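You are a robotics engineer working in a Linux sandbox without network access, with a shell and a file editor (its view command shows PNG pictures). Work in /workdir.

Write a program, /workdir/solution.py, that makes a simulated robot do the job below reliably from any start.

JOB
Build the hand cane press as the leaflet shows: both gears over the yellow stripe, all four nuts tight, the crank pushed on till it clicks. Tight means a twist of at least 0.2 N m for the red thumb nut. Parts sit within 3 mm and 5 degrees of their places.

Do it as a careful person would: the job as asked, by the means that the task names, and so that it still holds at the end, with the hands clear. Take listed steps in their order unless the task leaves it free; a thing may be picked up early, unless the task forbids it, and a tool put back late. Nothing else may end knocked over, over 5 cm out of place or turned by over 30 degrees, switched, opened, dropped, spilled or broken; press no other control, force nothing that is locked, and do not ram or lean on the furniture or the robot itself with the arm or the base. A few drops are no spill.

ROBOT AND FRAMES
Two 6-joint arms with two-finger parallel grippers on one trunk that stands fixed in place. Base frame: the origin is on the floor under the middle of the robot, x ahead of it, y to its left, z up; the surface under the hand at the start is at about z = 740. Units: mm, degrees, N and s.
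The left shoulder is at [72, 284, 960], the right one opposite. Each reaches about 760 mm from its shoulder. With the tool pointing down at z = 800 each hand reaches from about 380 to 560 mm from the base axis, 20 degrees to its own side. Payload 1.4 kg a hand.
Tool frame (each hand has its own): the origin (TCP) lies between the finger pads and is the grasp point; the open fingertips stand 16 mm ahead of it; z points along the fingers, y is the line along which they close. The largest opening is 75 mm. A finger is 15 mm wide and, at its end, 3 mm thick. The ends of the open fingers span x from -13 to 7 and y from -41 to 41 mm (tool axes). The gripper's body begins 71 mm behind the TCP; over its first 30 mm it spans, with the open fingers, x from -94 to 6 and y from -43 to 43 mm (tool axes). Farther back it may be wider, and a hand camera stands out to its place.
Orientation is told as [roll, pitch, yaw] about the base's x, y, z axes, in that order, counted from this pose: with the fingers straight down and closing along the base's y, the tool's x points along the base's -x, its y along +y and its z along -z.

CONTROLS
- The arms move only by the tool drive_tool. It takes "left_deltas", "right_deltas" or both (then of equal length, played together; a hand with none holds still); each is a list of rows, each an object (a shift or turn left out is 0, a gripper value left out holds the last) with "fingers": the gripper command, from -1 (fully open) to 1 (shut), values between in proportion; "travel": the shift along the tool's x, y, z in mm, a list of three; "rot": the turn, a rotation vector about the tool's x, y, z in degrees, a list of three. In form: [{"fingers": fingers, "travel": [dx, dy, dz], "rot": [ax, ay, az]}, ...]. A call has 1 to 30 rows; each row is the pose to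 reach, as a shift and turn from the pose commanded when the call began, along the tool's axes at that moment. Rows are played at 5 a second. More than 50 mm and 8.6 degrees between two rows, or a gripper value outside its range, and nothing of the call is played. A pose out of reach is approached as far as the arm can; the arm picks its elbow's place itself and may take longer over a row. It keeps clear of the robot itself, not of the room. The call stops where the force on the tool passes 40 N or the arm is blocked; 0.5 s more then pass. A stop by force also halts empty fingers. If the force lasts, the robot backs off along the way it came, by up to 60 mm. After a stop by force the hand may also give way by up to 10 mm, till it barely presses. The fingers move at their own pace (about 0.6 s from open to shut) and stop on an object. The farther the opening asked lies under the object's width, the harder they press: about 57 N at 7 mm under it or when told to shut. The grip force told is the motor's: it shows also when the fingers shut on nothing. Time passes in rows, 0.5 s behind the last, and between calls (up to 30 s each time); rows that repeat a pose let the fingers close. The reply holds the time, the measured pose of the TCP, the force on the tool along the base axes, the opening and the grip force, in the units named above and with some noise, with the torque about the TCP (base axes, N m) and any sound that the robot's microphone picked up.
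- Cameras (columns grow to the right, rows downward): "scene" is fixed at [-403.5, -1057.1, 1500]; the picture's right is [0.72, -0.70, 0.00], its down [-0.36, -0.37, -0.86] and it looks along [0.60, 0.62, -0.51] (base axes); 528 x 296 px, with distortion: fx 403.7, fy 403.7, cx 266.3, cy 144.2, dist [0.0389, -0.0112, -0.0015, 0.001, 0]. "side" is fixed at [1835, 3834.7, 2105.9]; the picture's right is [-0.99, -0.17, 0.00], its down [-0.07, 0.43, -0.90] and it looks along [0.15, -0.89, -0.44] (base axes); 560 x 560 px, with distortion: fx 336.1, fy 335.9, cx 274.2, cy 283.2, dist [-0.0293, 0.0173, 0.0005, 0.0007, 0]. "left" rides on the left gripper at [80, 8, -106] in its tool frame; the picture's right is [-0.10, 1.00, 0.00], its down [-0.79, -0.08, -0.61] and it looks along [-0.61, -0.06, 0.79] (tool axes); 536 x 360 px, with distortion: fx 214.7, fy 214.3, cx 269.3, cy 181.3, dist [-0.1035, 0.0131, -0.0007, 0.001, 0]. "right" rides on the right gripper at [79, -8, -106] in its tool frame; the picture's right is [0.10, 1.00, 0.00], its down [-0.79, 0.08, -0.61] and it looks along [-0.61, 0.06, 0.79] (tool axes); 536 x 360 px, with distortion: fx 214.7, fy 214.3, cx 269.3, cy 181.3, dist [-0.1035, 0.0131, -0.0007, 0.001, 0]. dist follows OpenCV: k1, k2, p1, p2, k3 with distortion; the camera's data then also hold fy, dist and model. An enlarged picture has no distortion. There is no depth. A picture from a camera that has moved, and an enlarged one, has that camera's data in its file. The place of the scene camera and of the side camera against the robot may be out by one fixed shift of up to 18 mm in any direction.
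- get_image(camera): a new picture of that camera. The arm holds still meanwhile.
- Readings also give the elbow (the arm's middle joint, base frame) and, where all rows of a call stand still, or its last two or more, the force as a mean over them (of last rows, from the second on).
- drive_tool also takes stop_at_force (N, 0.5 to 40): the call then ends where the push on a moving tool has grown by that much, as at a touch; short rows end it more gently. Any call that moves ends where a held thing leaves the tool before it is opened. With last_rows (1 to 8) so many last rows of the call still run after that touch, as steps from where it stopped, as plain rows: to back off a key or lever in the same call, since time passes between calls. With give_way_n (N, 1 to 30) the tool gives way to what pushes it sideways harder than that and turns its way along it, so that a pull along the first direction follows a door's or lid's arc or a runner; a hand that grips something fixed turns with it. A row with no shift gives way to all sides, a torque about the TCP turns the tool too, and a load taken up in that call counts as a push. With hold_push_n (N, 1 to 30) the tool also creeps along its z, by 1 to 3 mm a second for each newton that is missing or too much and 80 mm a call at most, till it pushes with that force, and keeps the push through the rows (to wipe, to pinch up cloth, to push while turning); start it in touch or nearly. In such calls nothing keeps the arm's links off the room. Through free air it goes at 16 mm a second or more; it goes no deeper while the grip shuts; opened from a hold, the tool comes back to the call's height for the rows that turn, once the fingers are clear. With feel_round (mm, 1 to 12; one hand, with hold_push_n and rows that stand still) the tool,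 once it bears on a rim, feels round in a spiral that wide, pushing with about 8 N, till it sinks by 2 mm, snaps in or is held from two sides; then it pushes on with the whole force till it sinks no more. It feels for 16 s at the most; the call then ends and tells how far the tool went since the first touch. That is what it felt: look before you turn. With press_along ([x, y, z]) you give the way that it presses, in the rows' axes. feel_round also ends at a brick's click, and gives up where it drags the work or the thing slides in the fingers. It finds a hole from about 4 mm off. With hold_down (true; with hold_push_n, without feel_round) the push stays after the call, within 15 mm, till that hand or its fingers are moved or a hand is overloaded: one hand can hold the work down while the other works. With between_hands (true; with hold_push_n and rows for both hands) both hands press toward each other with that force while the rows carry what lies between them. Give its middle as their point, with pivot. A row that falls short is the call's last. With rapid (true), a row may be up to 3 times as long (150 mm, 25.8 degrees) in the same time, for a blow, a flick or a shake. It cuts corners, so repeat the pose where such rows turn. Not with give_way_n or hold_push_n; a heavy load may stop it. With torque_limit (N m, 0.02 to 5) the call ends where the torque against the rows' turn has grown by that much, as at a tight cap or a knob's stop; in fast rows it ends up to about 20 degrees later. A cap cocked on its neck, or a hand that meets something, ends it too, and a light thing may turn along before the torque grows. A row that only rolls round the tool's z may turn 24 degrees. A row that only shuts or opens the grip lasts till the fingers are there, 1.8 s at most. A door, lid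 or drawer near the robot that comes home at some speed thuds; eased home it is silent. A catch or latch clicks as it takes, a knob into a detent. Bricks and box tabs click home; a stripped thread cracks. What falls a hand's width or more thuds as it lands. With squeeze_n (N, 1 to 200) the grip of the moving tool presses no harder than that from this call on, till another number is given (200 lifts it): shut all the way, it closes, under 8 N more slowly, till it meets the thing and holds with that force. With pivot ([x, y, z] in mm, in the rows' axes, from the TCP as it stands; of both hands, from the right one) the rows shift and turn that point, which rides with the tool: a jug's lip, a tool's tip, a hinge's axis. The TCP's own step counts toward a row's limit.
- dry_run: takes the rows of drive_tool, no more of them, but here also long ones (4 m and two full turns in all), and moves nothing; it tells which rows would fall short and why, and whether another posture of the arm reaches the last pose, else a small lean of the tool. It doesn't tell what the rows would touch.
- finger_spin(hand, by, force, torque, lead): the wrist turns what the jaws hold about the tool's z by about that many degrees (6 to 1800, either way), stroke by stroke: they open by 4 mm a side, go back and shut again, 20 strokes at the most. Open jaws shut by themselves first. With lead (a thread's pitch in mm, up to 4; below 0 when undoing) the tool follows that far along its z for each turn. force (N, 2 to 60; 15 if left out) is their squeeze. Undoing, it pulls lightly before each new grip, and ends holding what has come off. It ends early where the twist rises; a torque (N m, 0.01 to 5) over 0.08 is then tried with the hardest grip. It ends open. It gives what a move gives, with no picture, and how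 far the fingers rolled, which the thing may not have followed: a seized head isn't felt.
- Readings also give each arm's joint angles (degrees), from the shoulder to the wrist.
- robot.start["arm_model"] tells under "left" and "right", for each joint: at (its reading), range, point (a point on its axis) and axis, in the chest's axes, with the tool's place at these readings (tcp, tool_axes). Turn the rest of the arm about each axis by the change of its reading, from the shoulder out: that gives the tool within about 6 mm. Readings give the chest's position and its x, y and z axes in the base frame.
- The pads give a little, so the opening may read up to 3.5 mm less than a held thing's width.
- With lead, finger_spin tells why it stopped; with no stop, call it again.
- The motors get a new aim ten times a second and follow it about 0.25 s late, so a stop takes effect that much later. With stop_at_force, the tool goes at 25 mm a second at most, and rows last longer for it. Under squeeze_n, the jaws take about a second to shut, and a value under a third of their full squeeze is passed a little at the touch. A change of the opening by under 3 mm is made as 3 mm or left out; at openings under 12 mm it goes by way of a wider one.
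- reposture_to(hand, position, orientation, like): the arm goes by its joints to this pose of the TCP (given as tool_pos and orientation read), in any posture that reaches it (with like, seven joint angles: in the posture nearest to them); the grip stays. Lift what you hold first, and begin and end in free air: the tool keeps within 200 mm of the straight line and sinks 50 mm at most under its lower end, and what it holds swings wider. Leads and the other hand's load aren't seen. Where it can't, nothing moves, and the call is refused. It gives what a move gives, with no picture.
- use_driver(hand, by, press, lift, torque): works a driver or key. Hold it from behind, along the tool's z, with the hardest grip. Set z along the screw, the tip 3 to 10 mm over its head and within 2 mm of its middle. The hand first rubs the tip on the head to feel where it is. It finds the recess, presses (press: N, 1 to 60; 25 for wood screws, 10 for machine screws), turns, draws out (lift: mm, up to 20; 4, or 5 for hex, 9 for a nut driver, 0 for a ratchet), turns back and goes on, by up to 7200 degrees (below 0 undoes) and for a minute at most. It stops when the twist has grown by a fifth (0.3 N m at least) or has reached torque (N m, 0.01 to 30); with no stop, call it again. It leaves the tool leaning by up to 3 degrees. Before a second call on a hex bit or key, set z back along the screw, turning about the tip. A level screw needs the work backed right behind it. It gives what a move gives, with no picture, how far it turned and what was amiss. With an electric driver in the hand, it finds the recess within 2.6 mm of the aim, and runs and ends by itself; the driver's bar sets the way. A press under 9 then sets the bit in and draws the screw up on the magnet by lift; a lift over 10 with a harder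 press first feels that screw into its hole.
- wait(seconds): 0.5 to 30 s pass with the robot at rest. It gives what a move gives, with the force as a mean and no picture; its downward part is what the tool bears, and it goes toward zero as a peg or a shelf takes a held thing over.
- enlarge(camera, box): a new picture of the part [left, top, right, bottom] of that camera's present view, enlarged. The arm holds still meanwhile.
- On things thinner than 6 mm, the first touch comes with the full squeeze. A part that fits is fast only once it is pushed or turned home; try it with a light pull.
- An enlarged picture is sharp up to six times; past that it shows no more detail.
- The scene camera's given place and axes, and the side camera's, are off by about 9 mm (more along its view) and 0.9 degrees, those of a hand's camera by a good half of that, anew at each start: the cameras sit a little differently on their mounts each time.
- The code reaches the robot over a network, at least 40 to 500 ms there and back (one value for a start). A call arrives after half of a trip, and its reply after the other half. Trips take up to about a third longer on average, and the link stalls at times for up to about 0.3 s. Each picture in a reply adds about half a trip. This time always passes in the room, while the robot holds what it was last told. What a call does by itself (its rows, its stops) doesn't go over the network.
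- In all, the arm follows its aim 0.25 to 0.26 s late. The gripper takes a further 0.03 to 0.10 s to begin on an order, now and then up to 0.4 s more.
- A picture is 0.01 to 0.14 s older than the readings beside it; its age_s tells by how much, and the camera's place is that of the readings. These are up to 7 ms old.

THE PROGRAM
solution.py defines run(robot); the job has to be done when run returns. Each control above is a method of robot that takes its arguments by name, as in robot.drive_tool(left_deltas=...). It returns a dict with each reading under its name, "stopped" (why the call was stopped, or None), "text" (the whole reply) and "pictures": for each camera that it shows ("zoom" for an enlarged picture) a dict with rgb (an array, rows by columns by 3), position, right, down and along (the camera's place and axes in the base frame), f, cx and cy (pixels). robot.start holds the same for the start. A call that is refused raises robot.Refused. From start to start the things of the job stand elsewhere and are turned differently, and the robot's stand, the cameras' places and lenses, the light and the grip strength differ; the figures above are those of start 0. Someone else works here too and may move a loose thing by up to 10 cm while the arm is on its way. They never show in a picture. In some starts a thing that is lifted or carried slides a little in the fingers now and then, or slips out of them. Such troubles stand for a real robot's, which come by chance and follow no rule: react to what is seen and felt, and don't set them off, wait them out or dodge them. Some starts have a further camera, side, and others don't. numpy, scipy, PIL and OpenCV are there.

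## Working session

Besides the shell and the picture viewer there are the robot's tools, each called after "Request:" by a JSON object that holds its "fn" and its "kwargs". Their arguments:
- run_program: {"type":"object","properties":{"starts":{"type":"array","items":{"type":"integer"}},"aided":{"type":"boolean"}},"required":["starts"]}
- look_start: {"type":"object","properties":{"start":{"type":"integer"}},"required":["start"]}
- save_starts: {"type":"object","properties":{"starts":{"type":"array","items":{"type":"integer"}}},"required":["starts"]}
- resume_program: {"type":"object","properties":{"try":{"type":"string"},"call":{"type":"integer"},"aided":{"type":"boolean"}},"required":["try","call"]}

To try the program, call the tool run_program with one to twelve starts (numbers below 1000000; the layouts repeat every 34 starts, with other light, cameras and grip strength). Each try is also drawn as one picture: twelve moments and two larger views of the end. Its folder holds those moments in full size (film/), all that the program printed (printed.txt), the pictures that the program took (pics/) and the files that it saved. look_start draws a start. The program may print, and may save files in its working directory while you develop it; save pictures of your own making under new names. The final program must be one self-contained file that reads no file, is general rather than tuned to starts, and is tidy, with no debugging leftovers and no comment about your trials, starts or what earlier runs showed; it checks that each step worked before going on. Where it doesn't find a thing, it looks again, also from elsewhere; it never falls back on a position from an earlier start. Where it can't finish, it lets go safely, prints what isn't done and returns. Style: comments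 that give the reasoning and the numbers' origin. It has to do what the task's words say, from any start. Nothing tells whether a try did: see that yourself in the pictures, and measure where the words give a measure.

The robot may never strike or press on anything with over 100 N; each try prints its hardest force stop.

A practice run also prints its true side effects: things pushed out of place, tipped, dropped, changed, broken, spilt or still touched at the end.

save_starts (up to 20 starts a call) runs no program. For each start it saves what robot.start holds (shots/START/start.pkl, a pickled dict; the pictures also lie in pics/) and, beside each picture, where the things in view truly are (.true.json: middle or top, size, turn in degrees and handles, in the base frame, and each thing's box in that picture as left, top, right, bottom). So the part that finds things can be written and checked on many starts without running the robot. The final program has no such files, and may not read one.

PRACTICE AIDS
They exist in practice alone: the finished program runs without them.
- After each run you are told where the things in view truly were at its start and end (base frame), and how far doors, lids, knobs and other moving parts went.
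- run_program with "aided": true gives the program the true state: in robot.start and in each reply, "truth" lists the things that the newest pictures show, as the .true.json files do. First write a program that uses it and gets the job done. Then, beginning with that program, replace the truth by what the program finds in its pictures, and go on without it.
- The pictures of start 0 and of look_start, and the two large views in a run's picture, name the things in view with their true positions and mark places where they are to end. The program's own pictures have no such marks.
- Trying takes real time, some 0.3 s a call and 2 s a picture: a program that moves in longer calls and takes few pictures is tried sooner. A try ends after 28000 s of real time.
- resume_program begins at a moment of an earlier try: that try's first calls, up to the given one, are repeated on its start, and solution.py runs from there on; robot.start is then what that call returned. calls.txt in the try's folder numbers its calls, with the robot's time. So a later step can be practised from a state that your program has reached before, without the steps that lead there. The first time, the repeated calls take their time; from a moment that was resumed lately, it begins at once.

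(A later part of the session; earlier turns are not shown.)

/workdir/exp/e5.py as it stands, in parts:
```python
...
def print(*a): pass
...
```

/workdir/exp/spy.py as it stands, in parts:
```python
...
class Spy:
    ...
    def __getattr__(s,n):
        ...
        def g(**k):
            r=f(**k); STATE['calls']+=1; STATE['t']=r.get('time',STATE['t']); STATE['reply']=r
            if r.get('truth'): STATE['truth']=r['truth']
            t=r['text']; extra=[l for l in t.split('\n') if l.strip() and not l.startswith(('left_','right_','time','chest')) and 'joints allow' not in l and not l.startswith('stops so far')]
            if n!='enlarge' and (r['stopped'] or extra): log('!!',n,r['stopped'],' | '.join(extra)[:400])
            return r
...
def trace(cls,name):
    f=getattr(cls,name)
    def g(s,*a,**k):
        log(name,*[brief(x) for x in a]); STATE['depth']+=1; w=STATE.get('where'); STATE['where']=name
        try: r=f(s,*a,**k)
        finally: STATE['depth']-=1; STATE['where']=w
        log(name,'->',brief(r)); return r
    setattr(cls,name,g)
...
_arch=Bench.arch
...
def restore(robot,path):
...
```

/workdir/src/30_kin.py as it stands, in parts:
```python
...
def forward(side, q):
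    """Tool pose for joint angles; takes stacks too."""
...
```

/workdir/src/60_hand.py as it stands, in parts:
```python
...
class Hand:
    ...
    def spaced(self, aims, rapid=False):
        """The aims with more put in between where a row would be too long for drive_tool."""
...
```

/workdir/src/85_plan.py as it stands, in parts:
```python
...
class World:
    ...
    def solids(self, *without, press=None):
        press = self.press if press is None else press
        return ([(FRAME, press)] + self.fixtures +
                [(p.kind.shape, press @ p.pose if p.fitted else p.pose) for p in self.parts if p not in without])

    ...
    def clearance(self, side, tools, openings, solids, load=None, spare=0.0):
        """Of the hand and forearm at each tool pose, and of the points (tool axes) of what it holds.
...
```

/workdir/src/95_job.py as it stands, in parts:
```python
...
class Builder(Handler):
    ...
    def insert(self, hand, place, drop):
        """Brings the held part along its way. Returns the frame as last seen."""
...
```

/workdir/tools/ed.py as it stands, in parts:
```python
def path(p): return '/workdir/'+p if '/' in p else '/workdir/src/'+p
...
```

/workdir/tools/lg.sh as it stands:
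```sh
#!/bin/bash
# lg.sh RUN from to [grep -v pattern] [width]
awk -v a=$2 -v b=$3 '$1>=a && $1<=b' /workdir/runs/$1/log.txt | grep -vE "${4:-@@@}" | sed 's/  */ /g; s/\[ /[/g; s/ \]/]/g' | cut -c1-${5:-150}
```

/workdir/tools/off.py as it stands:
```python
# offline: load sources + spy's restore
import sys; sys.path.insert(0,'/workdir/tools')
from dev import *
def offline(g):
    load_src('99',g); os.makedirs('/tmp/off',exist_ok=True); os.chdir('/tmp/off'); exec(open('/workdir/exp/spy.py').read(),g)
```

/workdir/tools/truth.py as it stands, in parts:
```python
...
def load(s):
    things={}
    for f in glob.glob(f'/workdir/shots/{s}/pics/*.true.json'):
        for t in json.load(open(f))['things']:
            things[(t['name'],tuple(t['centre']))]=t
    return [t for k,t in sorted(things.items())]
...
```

```bash
cd /workdir && grep -h "heard" runs/026_*/log.txt | sed 's/^ *[0-9]* *//' | cut -c1-160 | sort | uniq -c | sort -rn | head; grep -n "snap" runs/026_start16/log.txt | head -2; tools/lg.sh 026_start16 615 665 'fit \[|sight|check_hold' 170
```

```text
     34 !! drive_tool None heard: snap
     33 !! drive_tool None heard: pop
      1 !! drive_tool stopped in row 6 (right hand): the arm was blocked; the commanded pose is now the measured one heard: snap | stopped in row 6 (right hand): the ar
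      1 !! drive_tool stopped in row 11 (right hand): the held thing left the tool; the commanded pose is now the measured one heard: pop | stopped in row 11 (right han
      1 !! drive_tool None heard: thud | hardest press of base, trunk or arm so far: 31 N
      1 !! drive_tool None head pan, tilt: [0.8, 57.2] | heard: snap
1399: 618       !! drive_tool None heard: snap
1489: 663       !! drive_tool None heard: snap
 615 right rattle [442.7 -8. 873.3] miss [-2.8 8.2 2.6 1.4 -0. 0.8] F [0. -6. -4.5] open 24.70
 616 right rattle [442.7 -8. 873.3] miss [-3.6 9.2 3.2 1.5 0.2 1.] F [-2.2 -10.5 -4.4] open 24.70
 617 right rattle [442.7 -8. 873.3] miss [-3.8 10. 3.6 1.5 0. 1.1] F [1.2 -13.8 -3.3] open 24.70
 618 !! drive_tool None heard: snap
 618 right rattle [442.7 -8. 873.3] miss [-5.1 11.8 4.1 1.7 -0. 1.5] F [3. -14.2 -1.1] open 24.70
 619 right rattle [442.7 -8. 873.3] miss [-5.3 13.3 4.3 1.8 -0.1 1.7] F [-1.1 -22.4 -2.5] open 24.70
 620 right rattle [442.7 -8. 873.3] miss [-6.1 13.9 4.7 1.9 -0.3 2.] F [1.1 -25.3 -3.3] open 24.70
 620 MISHAP the crank did not click
 620 HELD push_on [74.5 -6.1 132.1] [120.4 3.3 -0.8] F [1.1 -25.3 -3.3]
 620 empty_hands
 621 !! drive_tool None heard: pop
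 622 best crank 0.82 0.90 [0.3 0.5 -0.5 -1.8 1.1 -2.4]
 622 put_down right T[534.8 -220.2 762.3]
 623 right arch [-10.8 58.2 69.2 58.4 -40.7 84.3] miss [-0.1 -3. -1. -0.3 0. -0.1] dq [-0.31, 0.13, -0.15, 0.16, 0.28, -0.24]
 624 best crank 0.84 0.90 [0.6 -0.1 0.1 0. 1. 0.1]
 625 right glide [531.6 -245.8 770.7] miss [-0.8 0.4 -0.7 -0.3 0.3 0.1] F [-3.9 0.5 -0.1] open 24.70
 626 right glide [531.6 -245.8 764.7] miss [0.4 -1. 3.1 -0.3 -0.3 0.3] F [-6.9 1.3 3.] open 24.70
 626 let_go right
 628 right grip 36.70 -> 36.90 0.0 moved [0.6 0.2 0. -0. -0.1 0.]
 628 let_go -> None
 629 right glide [532.8 -246. 827.6] miss [1.3 -0.5 1.5 -0.1 -0.7 0.] F [0.4 -0.3 -3.5] open 36.90
 629 put_down -> None
 629 empty_hands -> None
 629 fit_one .
 629 put_in .
 629 fetch .
 629 take crank@[566.2 -255.1 759.6] -1 .
 630 right arch [-9.1 54.2 72.4 55.4 -33.7 88.2] miss [2.3 0.7 2.2 -0.2 -1.1 0.] dq [0.13, -0.57, 0.52, -1.11, 0.02, 0.12]
 630 inspect right crank@[566.2 -255.1 759.6]
 631 best crank 0.82 0.72 [-1. 1.7 -3.8 1.7 -4.9 0.]
 631 inspect -> True
 632 right glide [526.9 -243. 823.6] miss [1.9 0.8 1.4 -0.1 -1.4 0.5] F [4.7 -0.5 -1.8] open 40.70
 633 right glide [530.5 -243.5 763.7] miss [6.1 -0.1 7.9 0.1 -1.8 0.4] F [-7.2 1.6 3.3] open 40.70
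 635 right settle [530.5 -243.5 763.7] miss [0.1 0.5 0.1 0. -0.3 0.1] F [1.8 -1.1 -1.3] open 40.70
 636 right grip 0 -> 25.10 57.0 moved [0.4 0.2 -0.1 -0. -0.2 -0.]
 637 right glide [531. -242.9 823.8] miss [-2.1 0.3 -0. 0.1 0.6 -0.1] F [2.4 -0.7 -4.9] open 25.10
 638 best crank 0.85 0.91 [-0. 0.8 1.7 -5.5 5.3 -1.1]
 638 take -> (201,0)
 638 fetch -> (right,crank>[86. 0. 126.5],0.00)
 638 insert right crank>[86. 0. 126.5] 0.00
 639 right arch [18.3 19.3 121.9 -2.2 -27.4 102.4] miss [-2.2 -1. 0.5 -0.2 0.7 -0.] dq [-0.06, -0.39, -0.02, 1.11, -0.08, -0.0]
 641 best crank 0.86 0.90 [0.2 -0.2 0.1 -0.2 0.5 0.1]
 642 right glide [447.7 -51.5 869.3] miss [-3.5 -1.8 -4.1 -0.3 1.2 -0.2] F [-4.3 -0.6 1.3] open 25.10
 643 right glide [446.3 -29.6 869.1] miss [-1.7 -0.7 -2.4 -0.2 0.9 -0.2] F [-3.2 -1.9 -0.7] open 25.10
 643 line_up right T[109. 0. 126.5] T[439.3 102.4 738.7]
 645 best crank 0.86 0.90 [-0.3 0. 0.2 0.3 -0.1 0.]
 646 right glide [446.3 -27.1 868.2] miss [-0.4 -0.6 -2.8 -0.5 0.8 0.1] F [-5.6 -2.5 -1.6] open 25.10
 647 right settle [446.3 -27.1 868.2] miss [-1.5 -1.7 -2.3 -0.3 0.9 -0.4] F [1.8 0.2 -1.4] open 25.10
 649 best crank 0.85 0.90 [0.7 0. -0.7 0.1 -0.5 0.1]
 650 right glide [446.3 -28.3 869.1] miss [-2.4 -1. -2.2 -0.1 0.7 0.3] F [-0.6 0.6 -5.6] open 25.10
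 651 right settle [446.3 -28.3 869.1] miss [-1.2 -0.4 -2.2 -0.1 0.6 -0.1] F [-2.3 -0.3 -1.2] open 25.10
 653 best crank 0.86 0.90 [0.5 0. -0.4 0.1 -0.2 0.]
 655 right settle [445.3 -28.4 869.5] miss [-0.1 -0.1 -0.2 -0.2 0.2 0.2] F [2.4 0.4 -2.9] open 25.10
 655 line_up -> T[438.8 103.1 737.5]
 655 HELD line_up [109.1 -0.2 126.3] [119.8 0.1 0.3] F [2.4 0.4 -2.9]
 655 advance right T[446.7 -4.3 865.1] T[445.8 9.7 864.9]
 656 right glide [444.9 -21.5 869.4] miss [-0.8 0.7 1.2 -0.1 -0.2 0.] F [-3.2 -2. 1.5] open 25.10
 657 right glide [444.5 -14.5 869.4] miss [-0.1 0.2 1. -0.2 -0.2 -0.] F [-3.7 -1.5 0.] open 25.10
 657 advance -> True
 657 insert -> T[438.8 103.1 737.5]
 657 HELD insert [94.8 -0.1 127.4] [120.2 -0.2 0.2] F [-3.7 -1.5 0.]
 657 push_on right crank>[86. 0. 126.5] T[438.8 103.1 737.5]
 658 right rattle [444.1 -8.5 869.3] miss [-2.9 8.6 2.9 1. -0.2 0.9] F [3.3 -1.2 -1.6] open 25.10
 659 right rattle [444.1 -8.5 869.3] miss [-3.5 9.5 3.4 1.2 -0.2 1.1] F [1. -5.4 -3.9] open 25.10
 660 right rattle [444.1 -8.5 869.3] miss [-3.9 10.5 3.4 1.3 -0.4 1.3] F [1.9 -10. -3.] open 25.10
 661 right rattle [444.1 -8.5 869.3] miss [-4.5 11.3 3.6 1.5 -0.4 1.5] F [1.6 -12.3 -3.9] open 25.10
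 662 right rattle [444.1 -8.5 869.3] miss [-4.8 12.2 4.1 1.6 -0.5 1.7] F [0.3 -16.3 -3.9] open 25.10
 663 !! drive_tool None heard: snap
 663 right rattle [444.1 -8.5 869.3] miss [-5.7 14.1 4.7 1.8 -0.5 2.] F [2.5 -20.3 -3.2] open 25.10
 664 right rattle [444.1 -8.5 869.3] miss [-6. 14.8 5. 1.9 -0.6 2.1] F [2.4 -23.2 -4.] open 25.10
 664 MISHAP the crank did not click
 664 HELD push_on [73.7 -6. 132.5] [120.7 3.3 -0.7] F [2.4 -23.2 -4.]
 664 empty_hands
 665 !! drive_tool None heard: pop
```

```bash
cd /workdir && tools/lg.sh 026_start8 575 603 'fit \[|sight|check_hold|glide|settle' 150 | tail -32; echo; tools/lg.sh 026_start18 490 514 'fit \[|sight|check_hold|glide|settle' 150 | tail -40
```

```text
 598 right arch [13.7 31.8 64.9 58.2 -7.1 -14.8] miss [0.5 0.5 2.5 -0.2 -0.3 -0.1] dq [0.13, -0.0, -0.52, 0.3, 0.27, 0.08]
 599 overview -> .
 599 note_parts (.)
 599 found bridge [624.5 -127.3 753.1] up [0. -0. 1.]
 599 note_parts -> (bridge@[624.5 -127.3 754.8])
 599 search -> True
 599 move bridge@[624.5 -127.3 754.8] .
 599 move -> False
 599 unblock bridge@[624.5 -127.3 754.8] .
 599 unblock -> False
 599 search [624.5 -127.3 754.8]
 599 overview right [624.5 -127.3 754.8] 0
 600 right arch [12.8 44.2 55.1 57.2 -11.6 -24.8] miss [4.8 1.2 1.1 0.1 -0.4 0.2] dq [0.01, 1.11, -2.08, 0.57, -0.05, -0.19]
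 601 overview -> .
 601 note_parts (.)
 601 note_parts -> ()
 601 overview right [624.5 -127.3 754.8] -30
 602 right arch [13.7 31.8 64.9 58.2 -7.1 -14.8] miss [0.9 -1.1 3.3 -0.2 -0.4 -0.2] dq [-0.05, -0.11, -0.49, 0.28, 0.31, 0.02]
 603 overview -> .
 603 note_parts (.)
 603 found bridge [624.3 -127.5 753.3] up [0. -0. 1.]
 603 note_parts -> (bridge@[624.3 -127.5 754.8])
 603 search -> True
 603 UNFINISHED no bridge could be taken up
 603 TRUTH [445.0, 41.0] -89.00 short[-9,-1,73]y-90t90 long-[5,-1,126]y-90t90 juice[-1,-1,28]y0t0 pulp[-1,-2,29]y0t0 brass[-65,-1,59]y0t0 white[-65,-1
 603 CHECKPOINT s7_1 call 603 t 868.10 cpu 84.88 rss 379 00:22:19
 603 empty_hands
 603 empty_hands -> None
 603 fit_one (feed plate>[0. -59.2 99.4])
 603 put_in (feed plate>[0. -59.2 99.4])
 603 fetch (feed plate>[0. -59.2 99.4])
 603 take feed plate@[403.1 275.8 757.1] 1 .

 508 overview right [655. -215. 754.9] 0
 509 right arch [8.5 44.8 54.4 54.8 -0.7 -1.4] miss [1.9 1.2 1.8 0.2 -0.4 0.] dq [0.07, 0.09, -0.44, -0.12, -0.08, 0.11]
 510 overview -> .
 510 note_parts (.)
 510 found bridge [655.4 -214. 751.3] up [0. -0. 1.]
 510 note_parts -> (bridge@[655.4 -214. 754.9])
 510 search -> True
 510 move bridge@[655.4 -214. 754.9] .
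 510 move -> False
 510 unblock bridge@[655.4 -214. 754.9] .
 510 unblock -> False
 510 search [655.4 -214. 754.9]
 510 overview right [655.4 -214. 754.9] 0
 511 right arch [8.6 44.9 54.1 54.9 -0.6 -1.3] miss [-0.8 -0.9 0.5 -0.2 0.2 -0.3] dq [-0.02, 0.03, -0.23, 0.43, 0.28, 0.21]
 512 overview -> .
 512 note_parts (.)
 512 found bridge [654.9 -214.9 751.4] up [-0. 0. 1.]
 512 note_parts -> (bridge@[654.9 -214.9 754.9])
 512 search -> True
 512 move bridge@[654.9 -214.9 754.9] .
 512 move -> False
 512 unblock bridge@[654.9 -214.9 754.9] .
 512 unblock -> False
 512 search [654.9 -214.9 754.9]
 512 overview right [654.9 -214.9 754.9] 0
 513 right arch [8.5 44.7 54.5 54.8 -0.7 -1.4] miss [2.3 -1.2 0.8 0.3 -0.3 0.2] dq [-0.27, 0.2, -0.44, -0.12, -0.43, -0.37]
 514 overview -> .
 514 note_parts (.)
 514 found bridge [655.6 -217.1 751.1] up [-0. 0. 1.]
 514 note_parts -> (bridge@[655.6 -217.1 754.9])
 514 search -> True
 514 UNFINISHED no bridge could be taken up
 514 TRUTH [440.0, 40.0] -89.00 short[-8,0,73]y-89t90 long-[6,0,126]y-90t90 juice[-1,-1,28]y1t0 pulp[-1,-2,29]y0t0 brass[-65,-1,59]y1t0 white[-65,0,10
 514 CHECKPOINT s7_1 call 514 t 765.00 cpu 68.10 rss 386 00:19:12
 514 empty_hands
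 514 empty_hands -> None
 514 fit_one (feed plate>[0. -59.2 99.4])
 514 put_in (feed plate>[0. -59.2 99.4])
 514 fetch (feed plate>[0. -59.2 99.4])
 514 take feed plate@[443.5 265.4 760.7] 1 .
```

```bash
cd /workdir && tools/lg.sh 026_start14 385 440 'fit \[|sight|check_hold' 150 | head -70; grep -n "83\|force" runs/026_start14/log.txt | grep '!!' | cut -c1-250 | head
```

```text
 385 right glide [441. 59.1 867.2] miss [0. 0.7 0.8 0.4 -0.2 -0.] F [0.2 0.2 1.7] open 24.40
 385 advance -> True
 385 insert -> T[449.8 -3.9 741.]
 385 HELD insert [-64.8 0.1 100.3] [0.2 0.4 -0.] F [0.2 0.2 1.7]
 386 right rattle [441. 59.1 867.2] miss [-1.3 3. 0.4 0.6 0. 0.4] F [-0.8 -3.1 -0.8] open 24.40
 386 let_go right 3
 388 right grip 32.40 -> 32.50 0.1 moved [0.1 -0.1 0.1 -0. -0. -0.]
 388 let_go -> None
 389 put_in -> (right,white block>[-64. 0. 99.5])
 389 check_place right white block>[-64. 0. 99.5]
 391 best white block 0.00 0.00 [0.3 0.9 0.3 -0.2 -1.7 -0.3]
 391 best white block 0.45 0.20 [2.3 0.7 -0.5 1.5 2.1 1.4]
 392 right arch [41. 19.3 75.3 62.7 -3.5 -8.3] miss [-1. -2.3 -0.8 -0.5 0.2 0.] dq [-0.08, -0.07, 0.18, 0.38, 0.13, -0.18]
 394 best white block 0.79 0.40 [-0.5 0.3 0.3 -0.4 0.2 -0.3]
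 394 check_place -> None
 394 fit_one -> None
 394 TRUTH [445.0, -11.0] -91.00 short[-9,0,73]y-90t90 juice[-1,-1,28]y1t0 pulp[-1,-2,29]y1t0 brass[-65,-1,59]y0t0 white[64,-1,100]y0t0 brass[63,0,59]
 394 CHECKPOINT s4_1 call 394 t 653.20 cpu 31.03 rss 338 00:16:38
 394 empty_hands
 394 empty_hands -> None
 394 fit_one (long roller>[0. 0. 126.5])
 394 put_in (long roller>[0. 0. 126.5])
 394 fetch (long roller>[0. 0. 126.5])
 394 take long roller@[690.5 272.3 779.7] 1 .
 395 right arch [-20. -8. 92. 78. 0. 0.] miss [-2.1 0.3 1.4 -0.1 -0.1 -0.7] dq [-0.01, -0.48, 0.1, 0.23, 0.32, 0.66]
 396 left arch [-2.6 52.5 69.1 24.8 12.1 77.1] miss [5.6 -1.2 5.7 1. -0.6 -0.3] dq [-0.35, 0.59, -2.14, 1.1, -0.9, 0.56]
 396 inspect left long roller@[690.5 272.3 779.7]
 397 best long roller 0.83 0.88 [0.1 -0.9 -2.5 0.2 -0. -0.2]
 397 inspect -> True
 398 left glide [657.1 279.9 830.8] miss [4.9 0.8 5.4 0.8 -0.7 -0.1] F [-1.6 0.3 0.1] open 61.00
 399 left glide [686.6 286. 778.9] miss [4.4 -0.8 5.7 1.1 -0.3 -0.3] F [-10.7 0.1 0.1] open 61.00
 401 left settle [686.6 286. 778.9] miss [6.1 0.6 2.9 0.8 -0.5 -0.2] F [2.6 0.4 -0.4] open 61.00
 402 left grip 61.00 -> 61.00 0.1 moved [-0.1 -0. -0.2 0. 0.1 -0.]
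 403 left glide [662.6 280.7 833.2] miss [1.9 -0.5 -3.2 0.4 0. -0.] F [14.3 0.9 -1.4] open 61.00
 403 take -> None
 403 take long roller@[690.6 271.4 779.4] 1 .
 404 left arch [-5.9 54.7 65.3 26. 10.1 74.6] miss [6.7 -1.4 8.5 0.3 -1.3 -0.3] dq [-0.14, 0.18, -1.67, 0.3, -0.25, 0.4]
 404 inspect left long roller@[690.6 271.4 779.4]
 405 best long roller 0.93 0.65 [1.1 0.2 -3.2 0. 0.1 0.2]
 405 inspect -> True
 406 left glide [664.6 250.7 829.7] miss [4.1 -0.7 -1.4 0.2 -0.5 -0.3] F [-2.8 1. 0.9] open 61.00
 407 left glide [693.9 256.9 777.7] miss [5.5 -1.8 3.1 0.3 -0.6 -0.2] F [-8.4 0.4 1.6] open 61.00
 409 left settle [693.9 256.9 777.7] miss [5.2 -1.3 0.6 0.1 -0.3 -0.2] F [-2.4 0. 0.8] open 61.00
 410 left grip 61.00 -> 61.00 0.1 moved [0.1 -0.1 -0.1 0. 0. -0.1]
 411 left glide [669.6 249.4 830.] miss [4. -0.8 -3.4 -0. -0.1 -0.2] F [8.9 0.1 -1.6] open 61.00
 411 take -> None
 411 take long roller@[691.7 271.6 779.4] 1 .
 412 left arch [0.7 52.1 71.2 22. 23.5 79.4] miss [5.3 -0.5 -0.5 0.2 -0.6 -0.] dq [-0.1, 0.91, -1.26, -0.27, -0.17, 0.02]
 412 inspect left long roller@[691.7 271.6 779.4]
 413 best long roller 0.80 0.80 [1.2 -4.9 -2.5 -0.1 -0.1 0.5]
 413 inspect -> True
 414 left arch [-5.6 57.6 59.7 34. -9.3 74.2] miss [6.6 -0.6 2.7 0.2 -1.1 -0.1] dq [-0.05, 0.75, -1.54, -0.3, -0.22, 0.16]
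 414 inspect left long roller@[692.5 273.9 779.5]
 415 best long roller 0.90 0.98 [-1.8 3.8 -2.8 0.1 -0.1 -0.7]
 415 inspect -> True
 416 left glide [655.6 289.2 830.5] miss [3.9 -2. -3.2 0.1 -0. -0.4] F [7.5 -0.6 0.4] open 61.00
 417 left glide [685.1 295.3 778.6] miss [5.5 -1.1 4.3 -0. -0.5 -0.4] F [2.9 -2. 0.4] open 61.00
 419 left settle [685.1 295.3 778.6] miss [5.4 -0.5 -0.8 0.2 -0.5 -0.2] F [-2.1 -1. -1.] open 61.00
 420 left grip 61.00 -> 61.00 0.0 moved [0. 0. 0. 0. 0. 0.]
 421 left glide [660.5 288.7 829.4] miss [4.5 -2.2 -3.2 -0. 0. -0.2] F [10.6 -0.6 -1.9] open 61.00
 421 take -> None
 421 take long roller@[691.2 271.2 779.3] 1 .
 422 left arch [-2.6 53.3 69.3 21.5 21.6 76.7] miss [3.2 -0.2 -3.3 0.3 0. -0.2] dq [-0.07, 1.16, -1.49, 0.49, -0.19, 0.32]
 422 inspect left long roller@[691.2 271.2 779.3]
 423 best long roller 0.91 0.56 [0.6 -3.6 -1. 0. -0. 0.3]
 423 inspect -> True
 424 left glide [666.3 244.8 831.3] miss [7.1 -0.7 8.2 0.3 -1.1 -0.4] F [7.3 -0.5 0.] open 61.00
 425 left glide [695.8 251. 779.4] miss [4.6 -3. 3.1 0.1 0.2 -0.3] F [-8.6 -0.8 1.2] open 61.00
 427 left settle [695.8 251. 779.4] miss [4.9 -1.3 2.4 0.2 -0. -0.5] F [3.7 0.5 0.] open 61.00
 428 left grip 61.00 -> 61.00 0.2 moved [-0.1 0.8 -0.4 -0. -0. 0.1]
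452: 215         !! drive_tool stopped in row 9 (right hand): the force on the tool passed its limit at 83 N (the readings are from after the stop); the commanded pose is now the measured one stopped in row 9 (right hand): the force on the tool passe
```

```bash
cd /workdir && tools/lg.sh 026_start14 200 222 'fit \[|sight|check_hold' 330 | head -50; grep -h "passed its limit\|blocked\|hardest" runs/026_*/log.txt | cut -c1-140
```

```text
 200 best brass block 0.83 0.80 [-0.1 -0.1 0. -0. 0. -0.1]
 203 right settle [451.9 -69.5 921.3] miss [-1.6 -0.4 0.5 -0.2 0.1 0.] F [2.3 1.2 -0.8] open 25.10
 203 line_up -> T[452.1 -5.5 740.7]
 203 HELD line_up [64.4 -1.6 173.3] [-0.1 -0.2 0.] F [2.3 1.2 -0.8]
 203 advance right T[452. -69.4 913.6] T[452.2 -69.4 858.9]
 204 right glide [451.9 -69.5 910.3] miss [0.4 0.2 -0.1 0.2 0.3 -0.1] F [-1.6 0.7 0.7] open 25.10
 205 right glide [452. -69.5 899.4] miss [0.5 0.8 2.5 0.3 -0.3 -0.] F [1.5 1.3 -0.2] open 25.10
 206 right glide [452. -69.5 888.5] miss [0.5 0.8 0.7 0.2 -0.1 -0.] F [3.1 2.8 0.7] open 25.10
 207 right glide [452. -69.5 877.5] miss [0.7 0.4 0.2 0.2 -0.1 -0.1] F [0.6 0.6 0.9] open 25.10
 208 right glide [452. -69.5 866.6] miss [-0.2 1.1 -0.7 0.1 -0.2 0.2] F [3. 2.4 0.6] open 25.10
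 208 advance -> True
 208 insert -> T[452.1 -5.5 740.7]
 208 HELD insert [62.9 -0.2 117.5] [0.2 0.1 0.2] F [3. 2.4 0.6]
 209 right rattle [452. -69.5 865.9] miss [0.7 -0.8 -1.2 -0.1 0.1 -0.1] F [-2. -0.3 -3.5] open 25.10
 209 let_go right 3
 211 right grip 33.10 -> 33.10 0.1 moved [0. -0. -0. 0.1 0.1 0.1]
 211 let_go -> None
 212 put_in -> (right,brass block>[64. 0. 58.5])
 212 check_place right brass block>[64. 0. 58.5]
 214 best brass block 0.86 0.35 [-0.1 -0.3 -0.1 0.6 0. -0.1]
 214 check_place -> None
 214 fit_one -> None
 214 TRUTH [445.0, -11.0] -91.00 juice[-1,-1,28]y1t0 pulp[-1,-2,29]y1t0 brass[140,61,22]y-6t0 brass[64,-1,59]y1t0 red[143,-38,16]y58t0
 214 CHECKPOINT s2_0 call 214 t 357.10 cpu 19.96 rss 338 00:09:18
 214 empty_hands
 214 empty_hands -> None
 214 fit_one (brass block>[64. 0. 58.5],brass block>[-64. 0. 58.5])
 214 put_in (brass block>[-64. 0. 58.5])
 214 fetch (brass block>[-64. 0. 58.5])
 214 take brass block@[513.3 -145.8 761.8] -1 .
 215 !! drive_tool stopped in row 9 (right hand): the force on the tool passed its limit at 83 N (the readings are from after the stop); the commanded pose is now the measured one stopped in row 9 (right hand): the force on the tool passed its limit at 83 N (the readings are from after the stop); the commanded pose is now the me
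 215 right arch [25.4 29. 116.7 -10.9 24. 21.8] miss [12.8 6.8 58. 0.9 -0.5 -0.3] dq [-0.06, -5.08, -7.85, 12.31, -0.26, 0.62]
 216 right arch [25.4 29. 116.7 -10.9 24. 21.8] miss [-0.7 0.9 3.8 0.1 0.2 0.1] dq [0.08, -0.61, -0.32, 1.14, -0.12, 0.18]
 216 inspect right brass block@[513.3 -145.8 761.8]
 217 best white block 0.76 0.82 [1.3 -1.3 -0.4 -0.9 -3.6 0.3]
 218 best brass block 0.81 1.00 [2.1 0.6 -1.5 0.1 0. 0.2]
 218 inspect -> True
 219 right glide [507.8 -143. 828.] miss [-1.4 1. 4. -0.1 0.4 0.3] F [-0.6 -1.9 2.] open 40.80
 220 right glide [507.8 -143. 768.] miss [-0.5 -0.3 3.4 -0.1 0.4 0.1] F [-3.7 -1.3 1.8] open 40.80
 222 right settle [507.8 -143. 768.] miss [-0.4 -0. 1.6 -0.2 0.1 0.2] F [-0.6 0.8 -0.9] open 40.80
 215         !! drive_tool stopped in row 9 (right hand): the force on the tool passed its limit at 83 N (the readings are from after the st
1231         !! drive_tool stopped in row 7 (left hand): the arm was blocked; the commanded pose is now the measured one stopped in row 7 (l
1390     !! drive_tool stopped in row 16 (left hand): the force on the tool passed its limit at 62 N (the readings are from after the stop);
1393     !! drive_tool stopped in row 12 (left hand): the force on the tool passed its limit at 43 N (the readings are from after the stop);
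1406         !! drive_tool stopped in row 2 (left hand): the force on the tool passed its limit at 41 N (the readings are from after the sto
1537         !! drive_tool stopped in row 3 (left hand): the arm was blocked; the commanded pose is now the measured one the left forearm le
1538         !! drive_tool None the left forearm leant on something, up to 12 N | hardest press of base, trunk or arm so far: 31 N
1540         !! drive_tool None the left forearm leant on something, up to 10 N | hardest press of base, trunk or arm so far: 31 N
1542               !! drive_tool None heard: thud | hardest press of base, trunk or arm so far: 31 N
1544               !! drive_tool None hardest press of base, trunk or arm so far: 31 N
1546           !! drive_tool None hardest press of base, trunk or arm so far: 31 N
1548           !! drive_tool None hardest press of base, trunk or arm so far: 31 N
1550           !! drive_tool None hardest press of base, trunk or arm so far: 31 N
1552           !! drive_tool None hardest press of base, trunk or arm so far: 31 N
1554           !! drive_tool None hardest press of base, trunk or arm so far: 31 N
1556           !! drive_tool None hardest press of base, trunk or arm so far: 31 N
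1557           !! drive_tool None hardest press of base, trunk or arm so far: 31 N
1559           !! drive_tool None hardest press of base, trunk or arm so far: 31 N
1561           !! drive_tool None hardest press of base, trunk or arm so far: 31 N
1563           !! drive_tool None hardest press of base, trunk or arm so far: 31 N
1565           !! drive_tool None hardest press of base, trunk or arm so far: 31 N
1567           !! drive_tool None hardest press of base, trunk or arm so far: 31 N
1568           !! drive_tool None hardest press of base, trunk or arm so far: 31 N
1570           !! drive_tool None hardest press of base, trunk or arm so far: 31 N
1572           !! drive_tool None hardest press of base, trunk or arm so far: 31 N
1574           !! drive_tool None hardest press of base, trunk or arm so far: 31 N
1576           !! drive_tool None hardest press of base, trunk or arm so far: 31 N
1578           !! drive_tool None hardest press of base, trunk or arm so far: 31 N
1579           !! drive_tool None hardest press of base, trunk or arm so far: 31 N
1581           !! drive_tool None hardest press of base, trunk or arm so far: 31 N
1583           !! drive_tool None hardest press of base, trunk or arm so far: 31 N
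1585           !! drive_tool None hardest press of base, trunk or arm so far: 31 N
1587           !! drive_tool None hardest press of base, trunk or arm so far: 31 N
1589         !! drive_tool None hardest press of base, trunk or arm so far: 31 N
1592         !! drive_tool None hardest press of base, trunk or arm so far: 31 N
1593         !! drive_tool None hardest press of base, trunk or arm so far: 31 N
1594         !! drive_tool None hardest press of base, trunk or arm so far: 31 N
1595         !! drive_tool None hardest press of base, trunk or arm so far: 31 N
1596         !! drive_tool None hardest press of base, trunk or arm so far: 31 N
1597         !! drive_tool None hardest press of base, trunk or arm so far: 31 N
1598         !! drive_tool None hardest press of base, trunk or arm so far: 31 N
1601         !! drive_tool None hardest press of base, trunk or arm so far: 31 N
1602         !! drive_tool None hardest press of base, trunk or arm so far: 31 N
1603         !! drive_tool None hardest press of base, trunk or arm so far: 31 N
1604         !! drive_tool None hardest press of base, trunk or arm so far: 31 N
1605         !! drive_tool None hardest press of base, trunk or arm so far: 31 N
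1606         !! drive_tool None hardest press of base, trunk or arm so far: 31 N
1607         !! drive_tool None hardest press of base, trunk or arm so far: 31 N
1610         !! drive_tool None hardest press of base, trunk or arm so far: 31 N
1611         !! drive_tool None hardest press of base, trunk or arm so far: 31 N
1612         !! drive_tool None hardest press of base, trunk or arm so far: 31 N
1613         !! drive_tool None hardest press of base, trunk or arm so far: 31 N
1614         !! drive_tool None hardest press of base, trunk or arm so far: 31 N
1615         !! drive_tool None hardest press of base, trunk or arm so far: 31 N
1616         !! drive_tool None hardest press of base, trunk or arm so far: 31 N
1619         !! drive_tool None hardest press of base, trunk or arm so far: 31 N
1620         !! drive_tool None hardest press of base, trunk or arm so far: 31 N
1621         !! drive_tool None hardest press of base, trunk or arm so far: 31 N
1622         !! drive_tool None hardest press of base, trunk or arm so far: 31 N
1623         !! drive_tool None hardest press of base, trunk or arm so far: 31 N
1624         !! drive_tool None hardest press of base, trunk or arm so far: 31 N
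1625         !! drive_tool None hardest press of base, trunk or arm so far: 31 N
1628         !! drive_tool None hardest press of base, trunk or arm so far: 31 N
1629         !! drive_tool None hardest press of base, trunk or arm so far: 31 N
1630         !! drive_tool None hardest press of base, trunk or arm so far: 31 N
1631         !! drive_tool None hardest press of base, trunk or arm so far: 31 N
1632         !! drive_tool None hardest press of base, trunk or arm so far: 31 N
1633         !! drive_tool None hardest press of base, trunk or arm so far: 31 N
1634         !! drive_tool None hardest press of base, trunk or arm so far: 31 N
1637         !! drive_tool None hardest press of base, trunk or arm so far: 31 N
1638         !! drive_tool None hardest press of base, trunk or arm so far: 31 N
1639         !! drive_tool None hardest press of base, trunk or arm so far: 31 N
1640         !! drive_tool None hardest press of base, trunk or arm so far: 31 N
1642       !! drive_tool None hardest press of base, trunk or arm so far: 31 N
1645       !! drive_tool None hardest press of base, trunk or arm so far: 31 N
1648         !! drive_tool None hardest press of base, trunk or arm so far: 31 N
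1649         !! drive_tool None hardest press of base, trunk or arm so far: 31 N
1650         !! drive_tool None hardest press of base, trunk or arm so far: 31 N
1651         !! drive_tool None hardest press of base, trunk or arm so far: 31 N
1652         !! drive_tool None hardest press of base, trunk or arm so far: 31 N
1653       !! drive_tool None hardest press of base, trunk or arm so far: 31 N
1654       !! drive_tool None hardest press of base, trunk or arm so far: 31 N
1655       !! drive_tool None hardest press of base, trunk or arm so far: 31 N
1656     !! drive_tool None hardest press of base, trunk or arm so far: 31 N
1659             !! drive_tool None hardest press of base, trunk or arm so far: 31 N
1661             !! drive_tool None hardest press of base, trunk or arm so far: 31 N
1662             !! drive_tool None hardest press of base, trunk or arm so far: 31 N
1663             !! drive_tool None hardest press of base, trunk or arm so far: 31 N
1664             !! drive_tool None hardest press of base, trunk or arm so far: 31 N
1665             !! drive_tool None hardest press of base, trunk or arm so far: 31 N
1666             !! drive_tool None hardest press of base, trunk or arm so far: 31 N
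1667             !! drive_tool None hardest press of base, trunk or arm so far: 31 N
1669             !! drive_tool None hardest press of base, trunk or arm so far: 31 N
1670             !! drive_tool None hardest press of base, trunk or arm so far: 31 N
1671             !! drive_tool None hardest press of base, trunk or arm so far: 31 N
1672             !! drive_tool None hardest press of base, trunk or arm so far: 31 N
1673             !! drive_tool None hardest press of base, trunk or arm so far: 31 N
1674             !! drive_tool None hardest press of base, trunk or arm so far: 31 N
1676             !! drive_tool None hardest press of base, trunk or arm so far: 31 N
1678             !! drive_tool None hardest press of base, trunk or arm so far: 31 N
1679             !! drive_tool None hardest press of base, trunk or arm so far: 31 N
1680               !! drive_tool None hardest press of base, trunk or arm so far: 31 N
1681               !! drive_tool None hardest press of base, trunk or arm so far: 31 N
1682             !! drive_tool None hardest press of base, trunk or arm so far: 31 N
1683             !! drive_tool None hardest press of base, trunk or arm so far: 31 N
1685             !! drive_tool None hardest press of base, trunk or arm so far: 31 N
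1686             !! drive_tool None hardest press of base, trunk or arm so far: 31 N
1687             !! drive_tool None hardest press of base, trunk or arm so far: 31 N
1688             !! drive_tool None hardest press of base, trunk or arm so far: 31 N
1689             !! drive_tool None hardest press of base, trunk or arm so far: 31 N
1690             !! drive_tool None hardest press of base, trunk or arm so far: 31 N
1691             !! drive_tool None hardest press of base, trunk or arm so far: 31 N
1693             !! drive_tool None hardest press of base, trunk or arm so far: 31 N
1694             !! drive_tool None hardest press of base, trunk or arm so far: 31 N
1695             !! drive_tool None hardest press of base, trunk or arm so far: 31 N
1696             !! drive_tool None hardest press of base, trunk or arm so far: 31 N
1697             !! drive_tool None hardest press of base, trunk or arm so far: 31 N
1698             !! drive_tool None hardest press of base, trunk or arm so far: 31 N
1699             !! drive_tool None hardest press of base, trunk or arm so far: 31 N
1701             !! drive_tool None hardest press of base, trunk or arm so far: 31 N
1702             !! drive_tool None hardest press of base, trunk or arm so far: 31 N
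1703             !! drive_tool None hardest press of base, trunk or arm so far: 31 N
1704             !! drive_tool None hardest press of base, trunk or arm so far: 31 N
1706             !! drive_tool None hardest press of base, trunk or arm so far: 31 N
1708             !! drive_tool None hardest press of base, trunk or arm so far: 31 N
1709             !! drive_tool None hardest press of base, trunk or arm so far: 31 N
1710               !! drive_tool None hardest press of base, trunk or arm so far: 31 N
1711               !! drive_tool None hardest press of base, trunk or arm so far: 31 N
1712             !! drive_tool None hardest press of base, trunk or arm so far: 31 N
1713             !! drive_tool None hardest press of base, trunk or arm so far: 31 N
1715             !! drive_tool None hardest press of base, trunk or arm so far: 31 N
1716             !! drive_tool None hardest press of base, trunk or arm so far: 31 N
1717             !! drive_tool None hardest press of base, trunk or arm so far: 31 N
1718             !! drive_tool None hardest press of base, trunk or arm so far: 31 N
1719             !! drive_tool None hardest press of base, trunk or arm so far: 31 N
1720             !! drive_tool None hardest press of base, trunk or arm so far: 31 N
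1721             !! drive_tool None hardest press of base, trunk or arm so far: 31 N
1723             !! drive_tool None hardest press of base, trunk or arm so far: 31 N
1725             !! drive_tool None hardest press of base, trunk or arm so far: 31 N
1726             !! drive_tool None hardest press of base, trunk or arm so far: 31 N
1727             !! drive_tool None hardest press of base, trunk or arm so far: 31 N
1728             !! drive_tool None hardest press of base, trunk or arm so far: 31 N
1729             !! drive_tool None hardest press of base, trunk or arm so far: 31 N
1730             !! drive_tool None hardest press of base, trunk or arm so far: 31 N
1731             !! drive_tool None hardest press of base, trunk or arm so far: 31 N
1733                   !! drive_tool None hardest press of base, trunk or arm so far: 31 N
1735             !! drive_tool None hardest press of base, trunk or arm so far: 31 N
1737             !! drive_tool None hardest press of base, trunk or arm so far: 31 N
1739             !! drive_tool None hardest press of base, trunk or arm so far: 31 N
1740             !! drive_tool None hardest press of base, trunk or arm so far: 31 N
1741             !! drive_tool None hardest press of base, trunk or arm so far: 31 N
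1742             !! drive_tool None hardest press of base, trunk or arm so far: 31 N
1743             !! drive_tool None hardest press of base, trunk or arm so far: 31 N
1744             !! drive_tool None hardest press of base, trunk or arm so far: 31 N
1746             !! drive_tool None hardest press of base, trunk or arm so far: 31 N
1748             !! drive_tool None hardest press of base, trunk or arm so far: 31 N
1749             !! drive_tool None hardest press of base, trunk or arm so far: 31 N
1750               !! drive_tool None hardest press of base, trunk or arm so far: 31 N
1751               !! drive_tool None hardest press of base, trunk or arm so far: 31 N
1752             !! drive_tool None hardest press of base, trunk or arm so far: 31 N
1753             !! drive_tool None hardest press of base, trunk or arm so far: 31 N
1755             !! drive_tool None hardest press of base, trunk or arm so far: 31 N
1757             !! drive_tool None hardest press of base, trunk or arm so far: 31 N
1758             !! drive_tool None hardest press of base, trunk or arm so far: 31 N
1759             !! drive_tool None hardest press of base, trunk or arm so far: 31 N
1760             !! drive_tool None hardest press of base, trunk or arm so far: 31 N
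1761             !! drive_tool None hardest press of base, trunk or arm so far: 31 N
1762             !! drive_tool None hardest press of base, trunk or arm so far: 31 N
1764             !! drive_tool None hardest press of base, trunk or arm so far: 31 N
1766             !! drive_tool None hardest press of base, trunk or arm so far: 31 N
1767             !! drive_tool None hardest press of base, trunk or arm so far: 31 N
1768               !! drive_tool None hardest press of base, trunk or arm so far: 31 N
1769               !! drive_tool None hardest press of base, trunk or arm so far: 31 N
1770             !! drive_tool None hardest press of base, trunk or arm so far: 31 N
1771         !! drive_tool None hardest press of base, trunk or arm so far: 31 N
1772         !! drive_tool None hardest press of base, trunk or arm so far: 31 N
1775         !! drive_tool None hardest press of base, trunk or arm so far: 31 N
1776         !! drive_tool None hardest press of base, trunk or arm so far: 31 N
1777         !! drive_tool None hardest press of base, trunk or arm so far: 31 N
1778         !! drive_tool None hardest press of base, trunk or arm so far: 31 N
1779         !! drive_tool None hardest press of base, trunk or arm so far: 31 N
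1780         !! drive_tool None hardest press of base, trunk or arm so far: 31 N
1781         !! drive_tool None hardest press of base, trunk or arm so far: 31 N
1782         !! drive_tool None hardest press of base, trunk or arm so far: 31 N
1785         !! drive_tool None hardest press of base, trunk or arm so far: 31 N
1788         !! drive_tool None hardest press of base, trunk or arm so far: 31 N
1791         !! drive_tool None hardest press of base, trunk or arm so far: 31 N
1792         !! drive_tool None hardest press of base, trunk or arm so far: 31 N
1793         !! drive_tool None hardest press of base, trunk or arm so far: 31 N
1794         !! drive_tool None hardest press of base, trunk or arm so far: 31 N
1795         !! drive_tool None hardest press of base, trunk or arm so far: 31 N
1796         !! drive_tool None hardest press of base, trunk or arm so far: 31 N
1798       !! drive_tool None hardest press of base, trunk or arm so far: 31 N
1801       !! drive_tool None hardest press of base, trunk or arm so far: 31 N
1802       !! drive_tool None hardest press of base, trunk or arm so far: 31 N
1805         !! drive_tool None hardest press of base, trunk or arm so far: 31 N
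1806         !! drive_tool None hardest press of base, trunk or arm so far: 31 N
1809         !! drive_tool None hardest press of base, trunk or arm so far: 31 N
1810         !! drive_tool None hardest press of base, trunk or arm so far: 31 N
1813         !! drive_tool None hardest press of base, trunk or arm so far: 31 N
1814         !! drive_tool None hardest press of base, trunk or arm so far: 31 N
1817         !! drive_tool None hardest press of base, trunk or arm so far: 31 N
1818         !! drive_tool None hardest press of base, trunk or arm so far: 31 N
1819         !! drive_tool None hardest press of base, trunk or arm so far: 31 N
1820         !! drive_tool None hardest press of base, trunk or arm so far: 31 N
1821         !! drive_tool None hardest press of base, trunk or arm so far: 31 N
1822         !! drive_tool None hardest press of base, trunk or arm so far: 31 N
1823       !! drive_tool None hardest press of base, trunk or arm so far: 31 N
1824       !! drive_tool None hardest press of base, trunk or arm so far: 31 N
1825       !! drive_tool None hardest press of base, trunk or arm so far: 31 N
1826     !! drive_tool None hardest press of base, trunk or arm so far: 31 N
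1829   !! drive_tool None hardest press of base, trunk or arm so far: 31 N
1830   !! drive_tool None hardest press of base, trunk or arm so far: 31 N
1831   !! drive_tool None hardest press of base, trunk or arm so far: 31 N
1833   !! drive_tool None hardest press of base, trunk or arm so far: 31 N
1834   !! drive_tool None hardest press of base, trunk or arm so far: 31 N
 576       !! drive_tool stopped in row 6 (right hand): the arm was blocked; the commanded pose is now the measured one heard: snap | stoppe
 577       !! drive_tool stopped in row 10 (right hand): the arm was blocked; the commanded pose is now the measured one stopped in row 10 (
 578       !! drive_tool stopped in row 11 (right hand): the arm was blocked; the commanded pose is now the measured one stopped in row 11 (
```

```bash
cd /workdir && sed -i "s/and not l.startswith('stops so far')\]/and not l.startswith(('stops so far','hardest press','head pan'))]/" exp/spy.py && cat > /tmp/a.py <<'E'
import sys; sys.path.insert(0,'/workdir/tools')
from off import *
offline(globals())
job=restore(None,'/workdir/runs/026_start14/ck/s2_0.pkl')
h=job.hands[-1]; w=job.world
tr=pickle.load(open('/workdir/runs/026_start14/trace.pkl','rb'))
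for t in tr:
    if 212<=t['call']<=216 and t['side']==-1: print(t['call'],t['pos'],t['true'],t['F'],t['M'].round(2).tolist(),t['j'])
q=np.array([25.4,29,116.7,-10.9,24,21.8])
def play(aims,opening=None,**k):
    a=h.spaced(aims); T=forward(-1,np.array(a))
    c=w.clearance(-1,T,75,w.solids(),None,16)
    for i,(x,t,cc) in enumerate(zip(a,T,c)): print(i+1,x,t[:3,3],round(cc,1))
    return True
h.play=play
print(h.q,h.opening,job.hands[1].q,w.press[:3,3])
_arch(job,h,q,75)
E
python3 /tmp/a.py; grep -h " 215 .*!!" runs/026_start14/log.txt | cut -c150-600
```

```text
212 [443.6 -80.8 964.2] [31.6 33.2 64.8 64.  10.6 29.4] [-4.2 -2.2 -1.4] [-0.01, -0.04, 0.01] [30.3 33.   0.  64.9 66.7 99.  29.7]
215 [ 515.6 -147.9  880.6] [ 25.3  23.9 108.9   1.4  23.7  22.4] [-1.2 -1.6 -2.2] [0.19, -0.05, 0.0] [ 24.1  23.8   0.  109.1   3.9 112.1  22.7]
216 [ 501.6 -153.7  826.3] [ 25.5  28.4 116.4  -9.8  23.9  22. ] [-0.1 -0.4  2.9] [-0.01, 0.08, -0.02] [ 24.2  28.2   0.  116.6  -7.3 112.2  22.3]
[31.6 33.1 64.7 64.  10.6 29.4] 33.1 [19.6 -8.7 92.  78.1 -0.3 -0.1] [451.9  -5.5 740. ]
1 [30.1 31.  68.2 56.3 14.  27.6] [478.2 -80.9 971.4] 24.0
2 [28.5 28.1 72.5 47.8 17.3 25.6] [503.2 -94.8 983. ] 24.0
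3 [27.  21.  82.2 38.3 20.6 23.7] [ 508.5 -119.1  998.8] 24.0
4 [25.4 13.9 92.  28.9 24.  21.8] [ 508.8 -145.2 1013.9] 24.0
5 [25.4 17.1 97.  20.8 24.  21.8] [ 517.4 -141.1  973.5] 24.0
6 [ 25.4  20.3 102.1  12.7  24.   21.8] [ 521.2 -139.3  933.3] 24.0
7 [ 25.4  23.5 107.2   4.7  24.   21.8] [ 520.3 -139.8  894. ] 0.8
8 [ 25.4  26.6 112.3  -3.4  24.   21.8] [ 514.8 -142.4  856.3] -3.4
9 [ 25.4  29.8 117.4 -11.5  24.   21.8] [ 505.2 -146.9  820.9] -1.7
commanded pose is now the measured one stopped in row 9 (right hand): the force on the tool passed its limit at 83 N (the readings are from after the stop); the commanded pose is now the measured one
```

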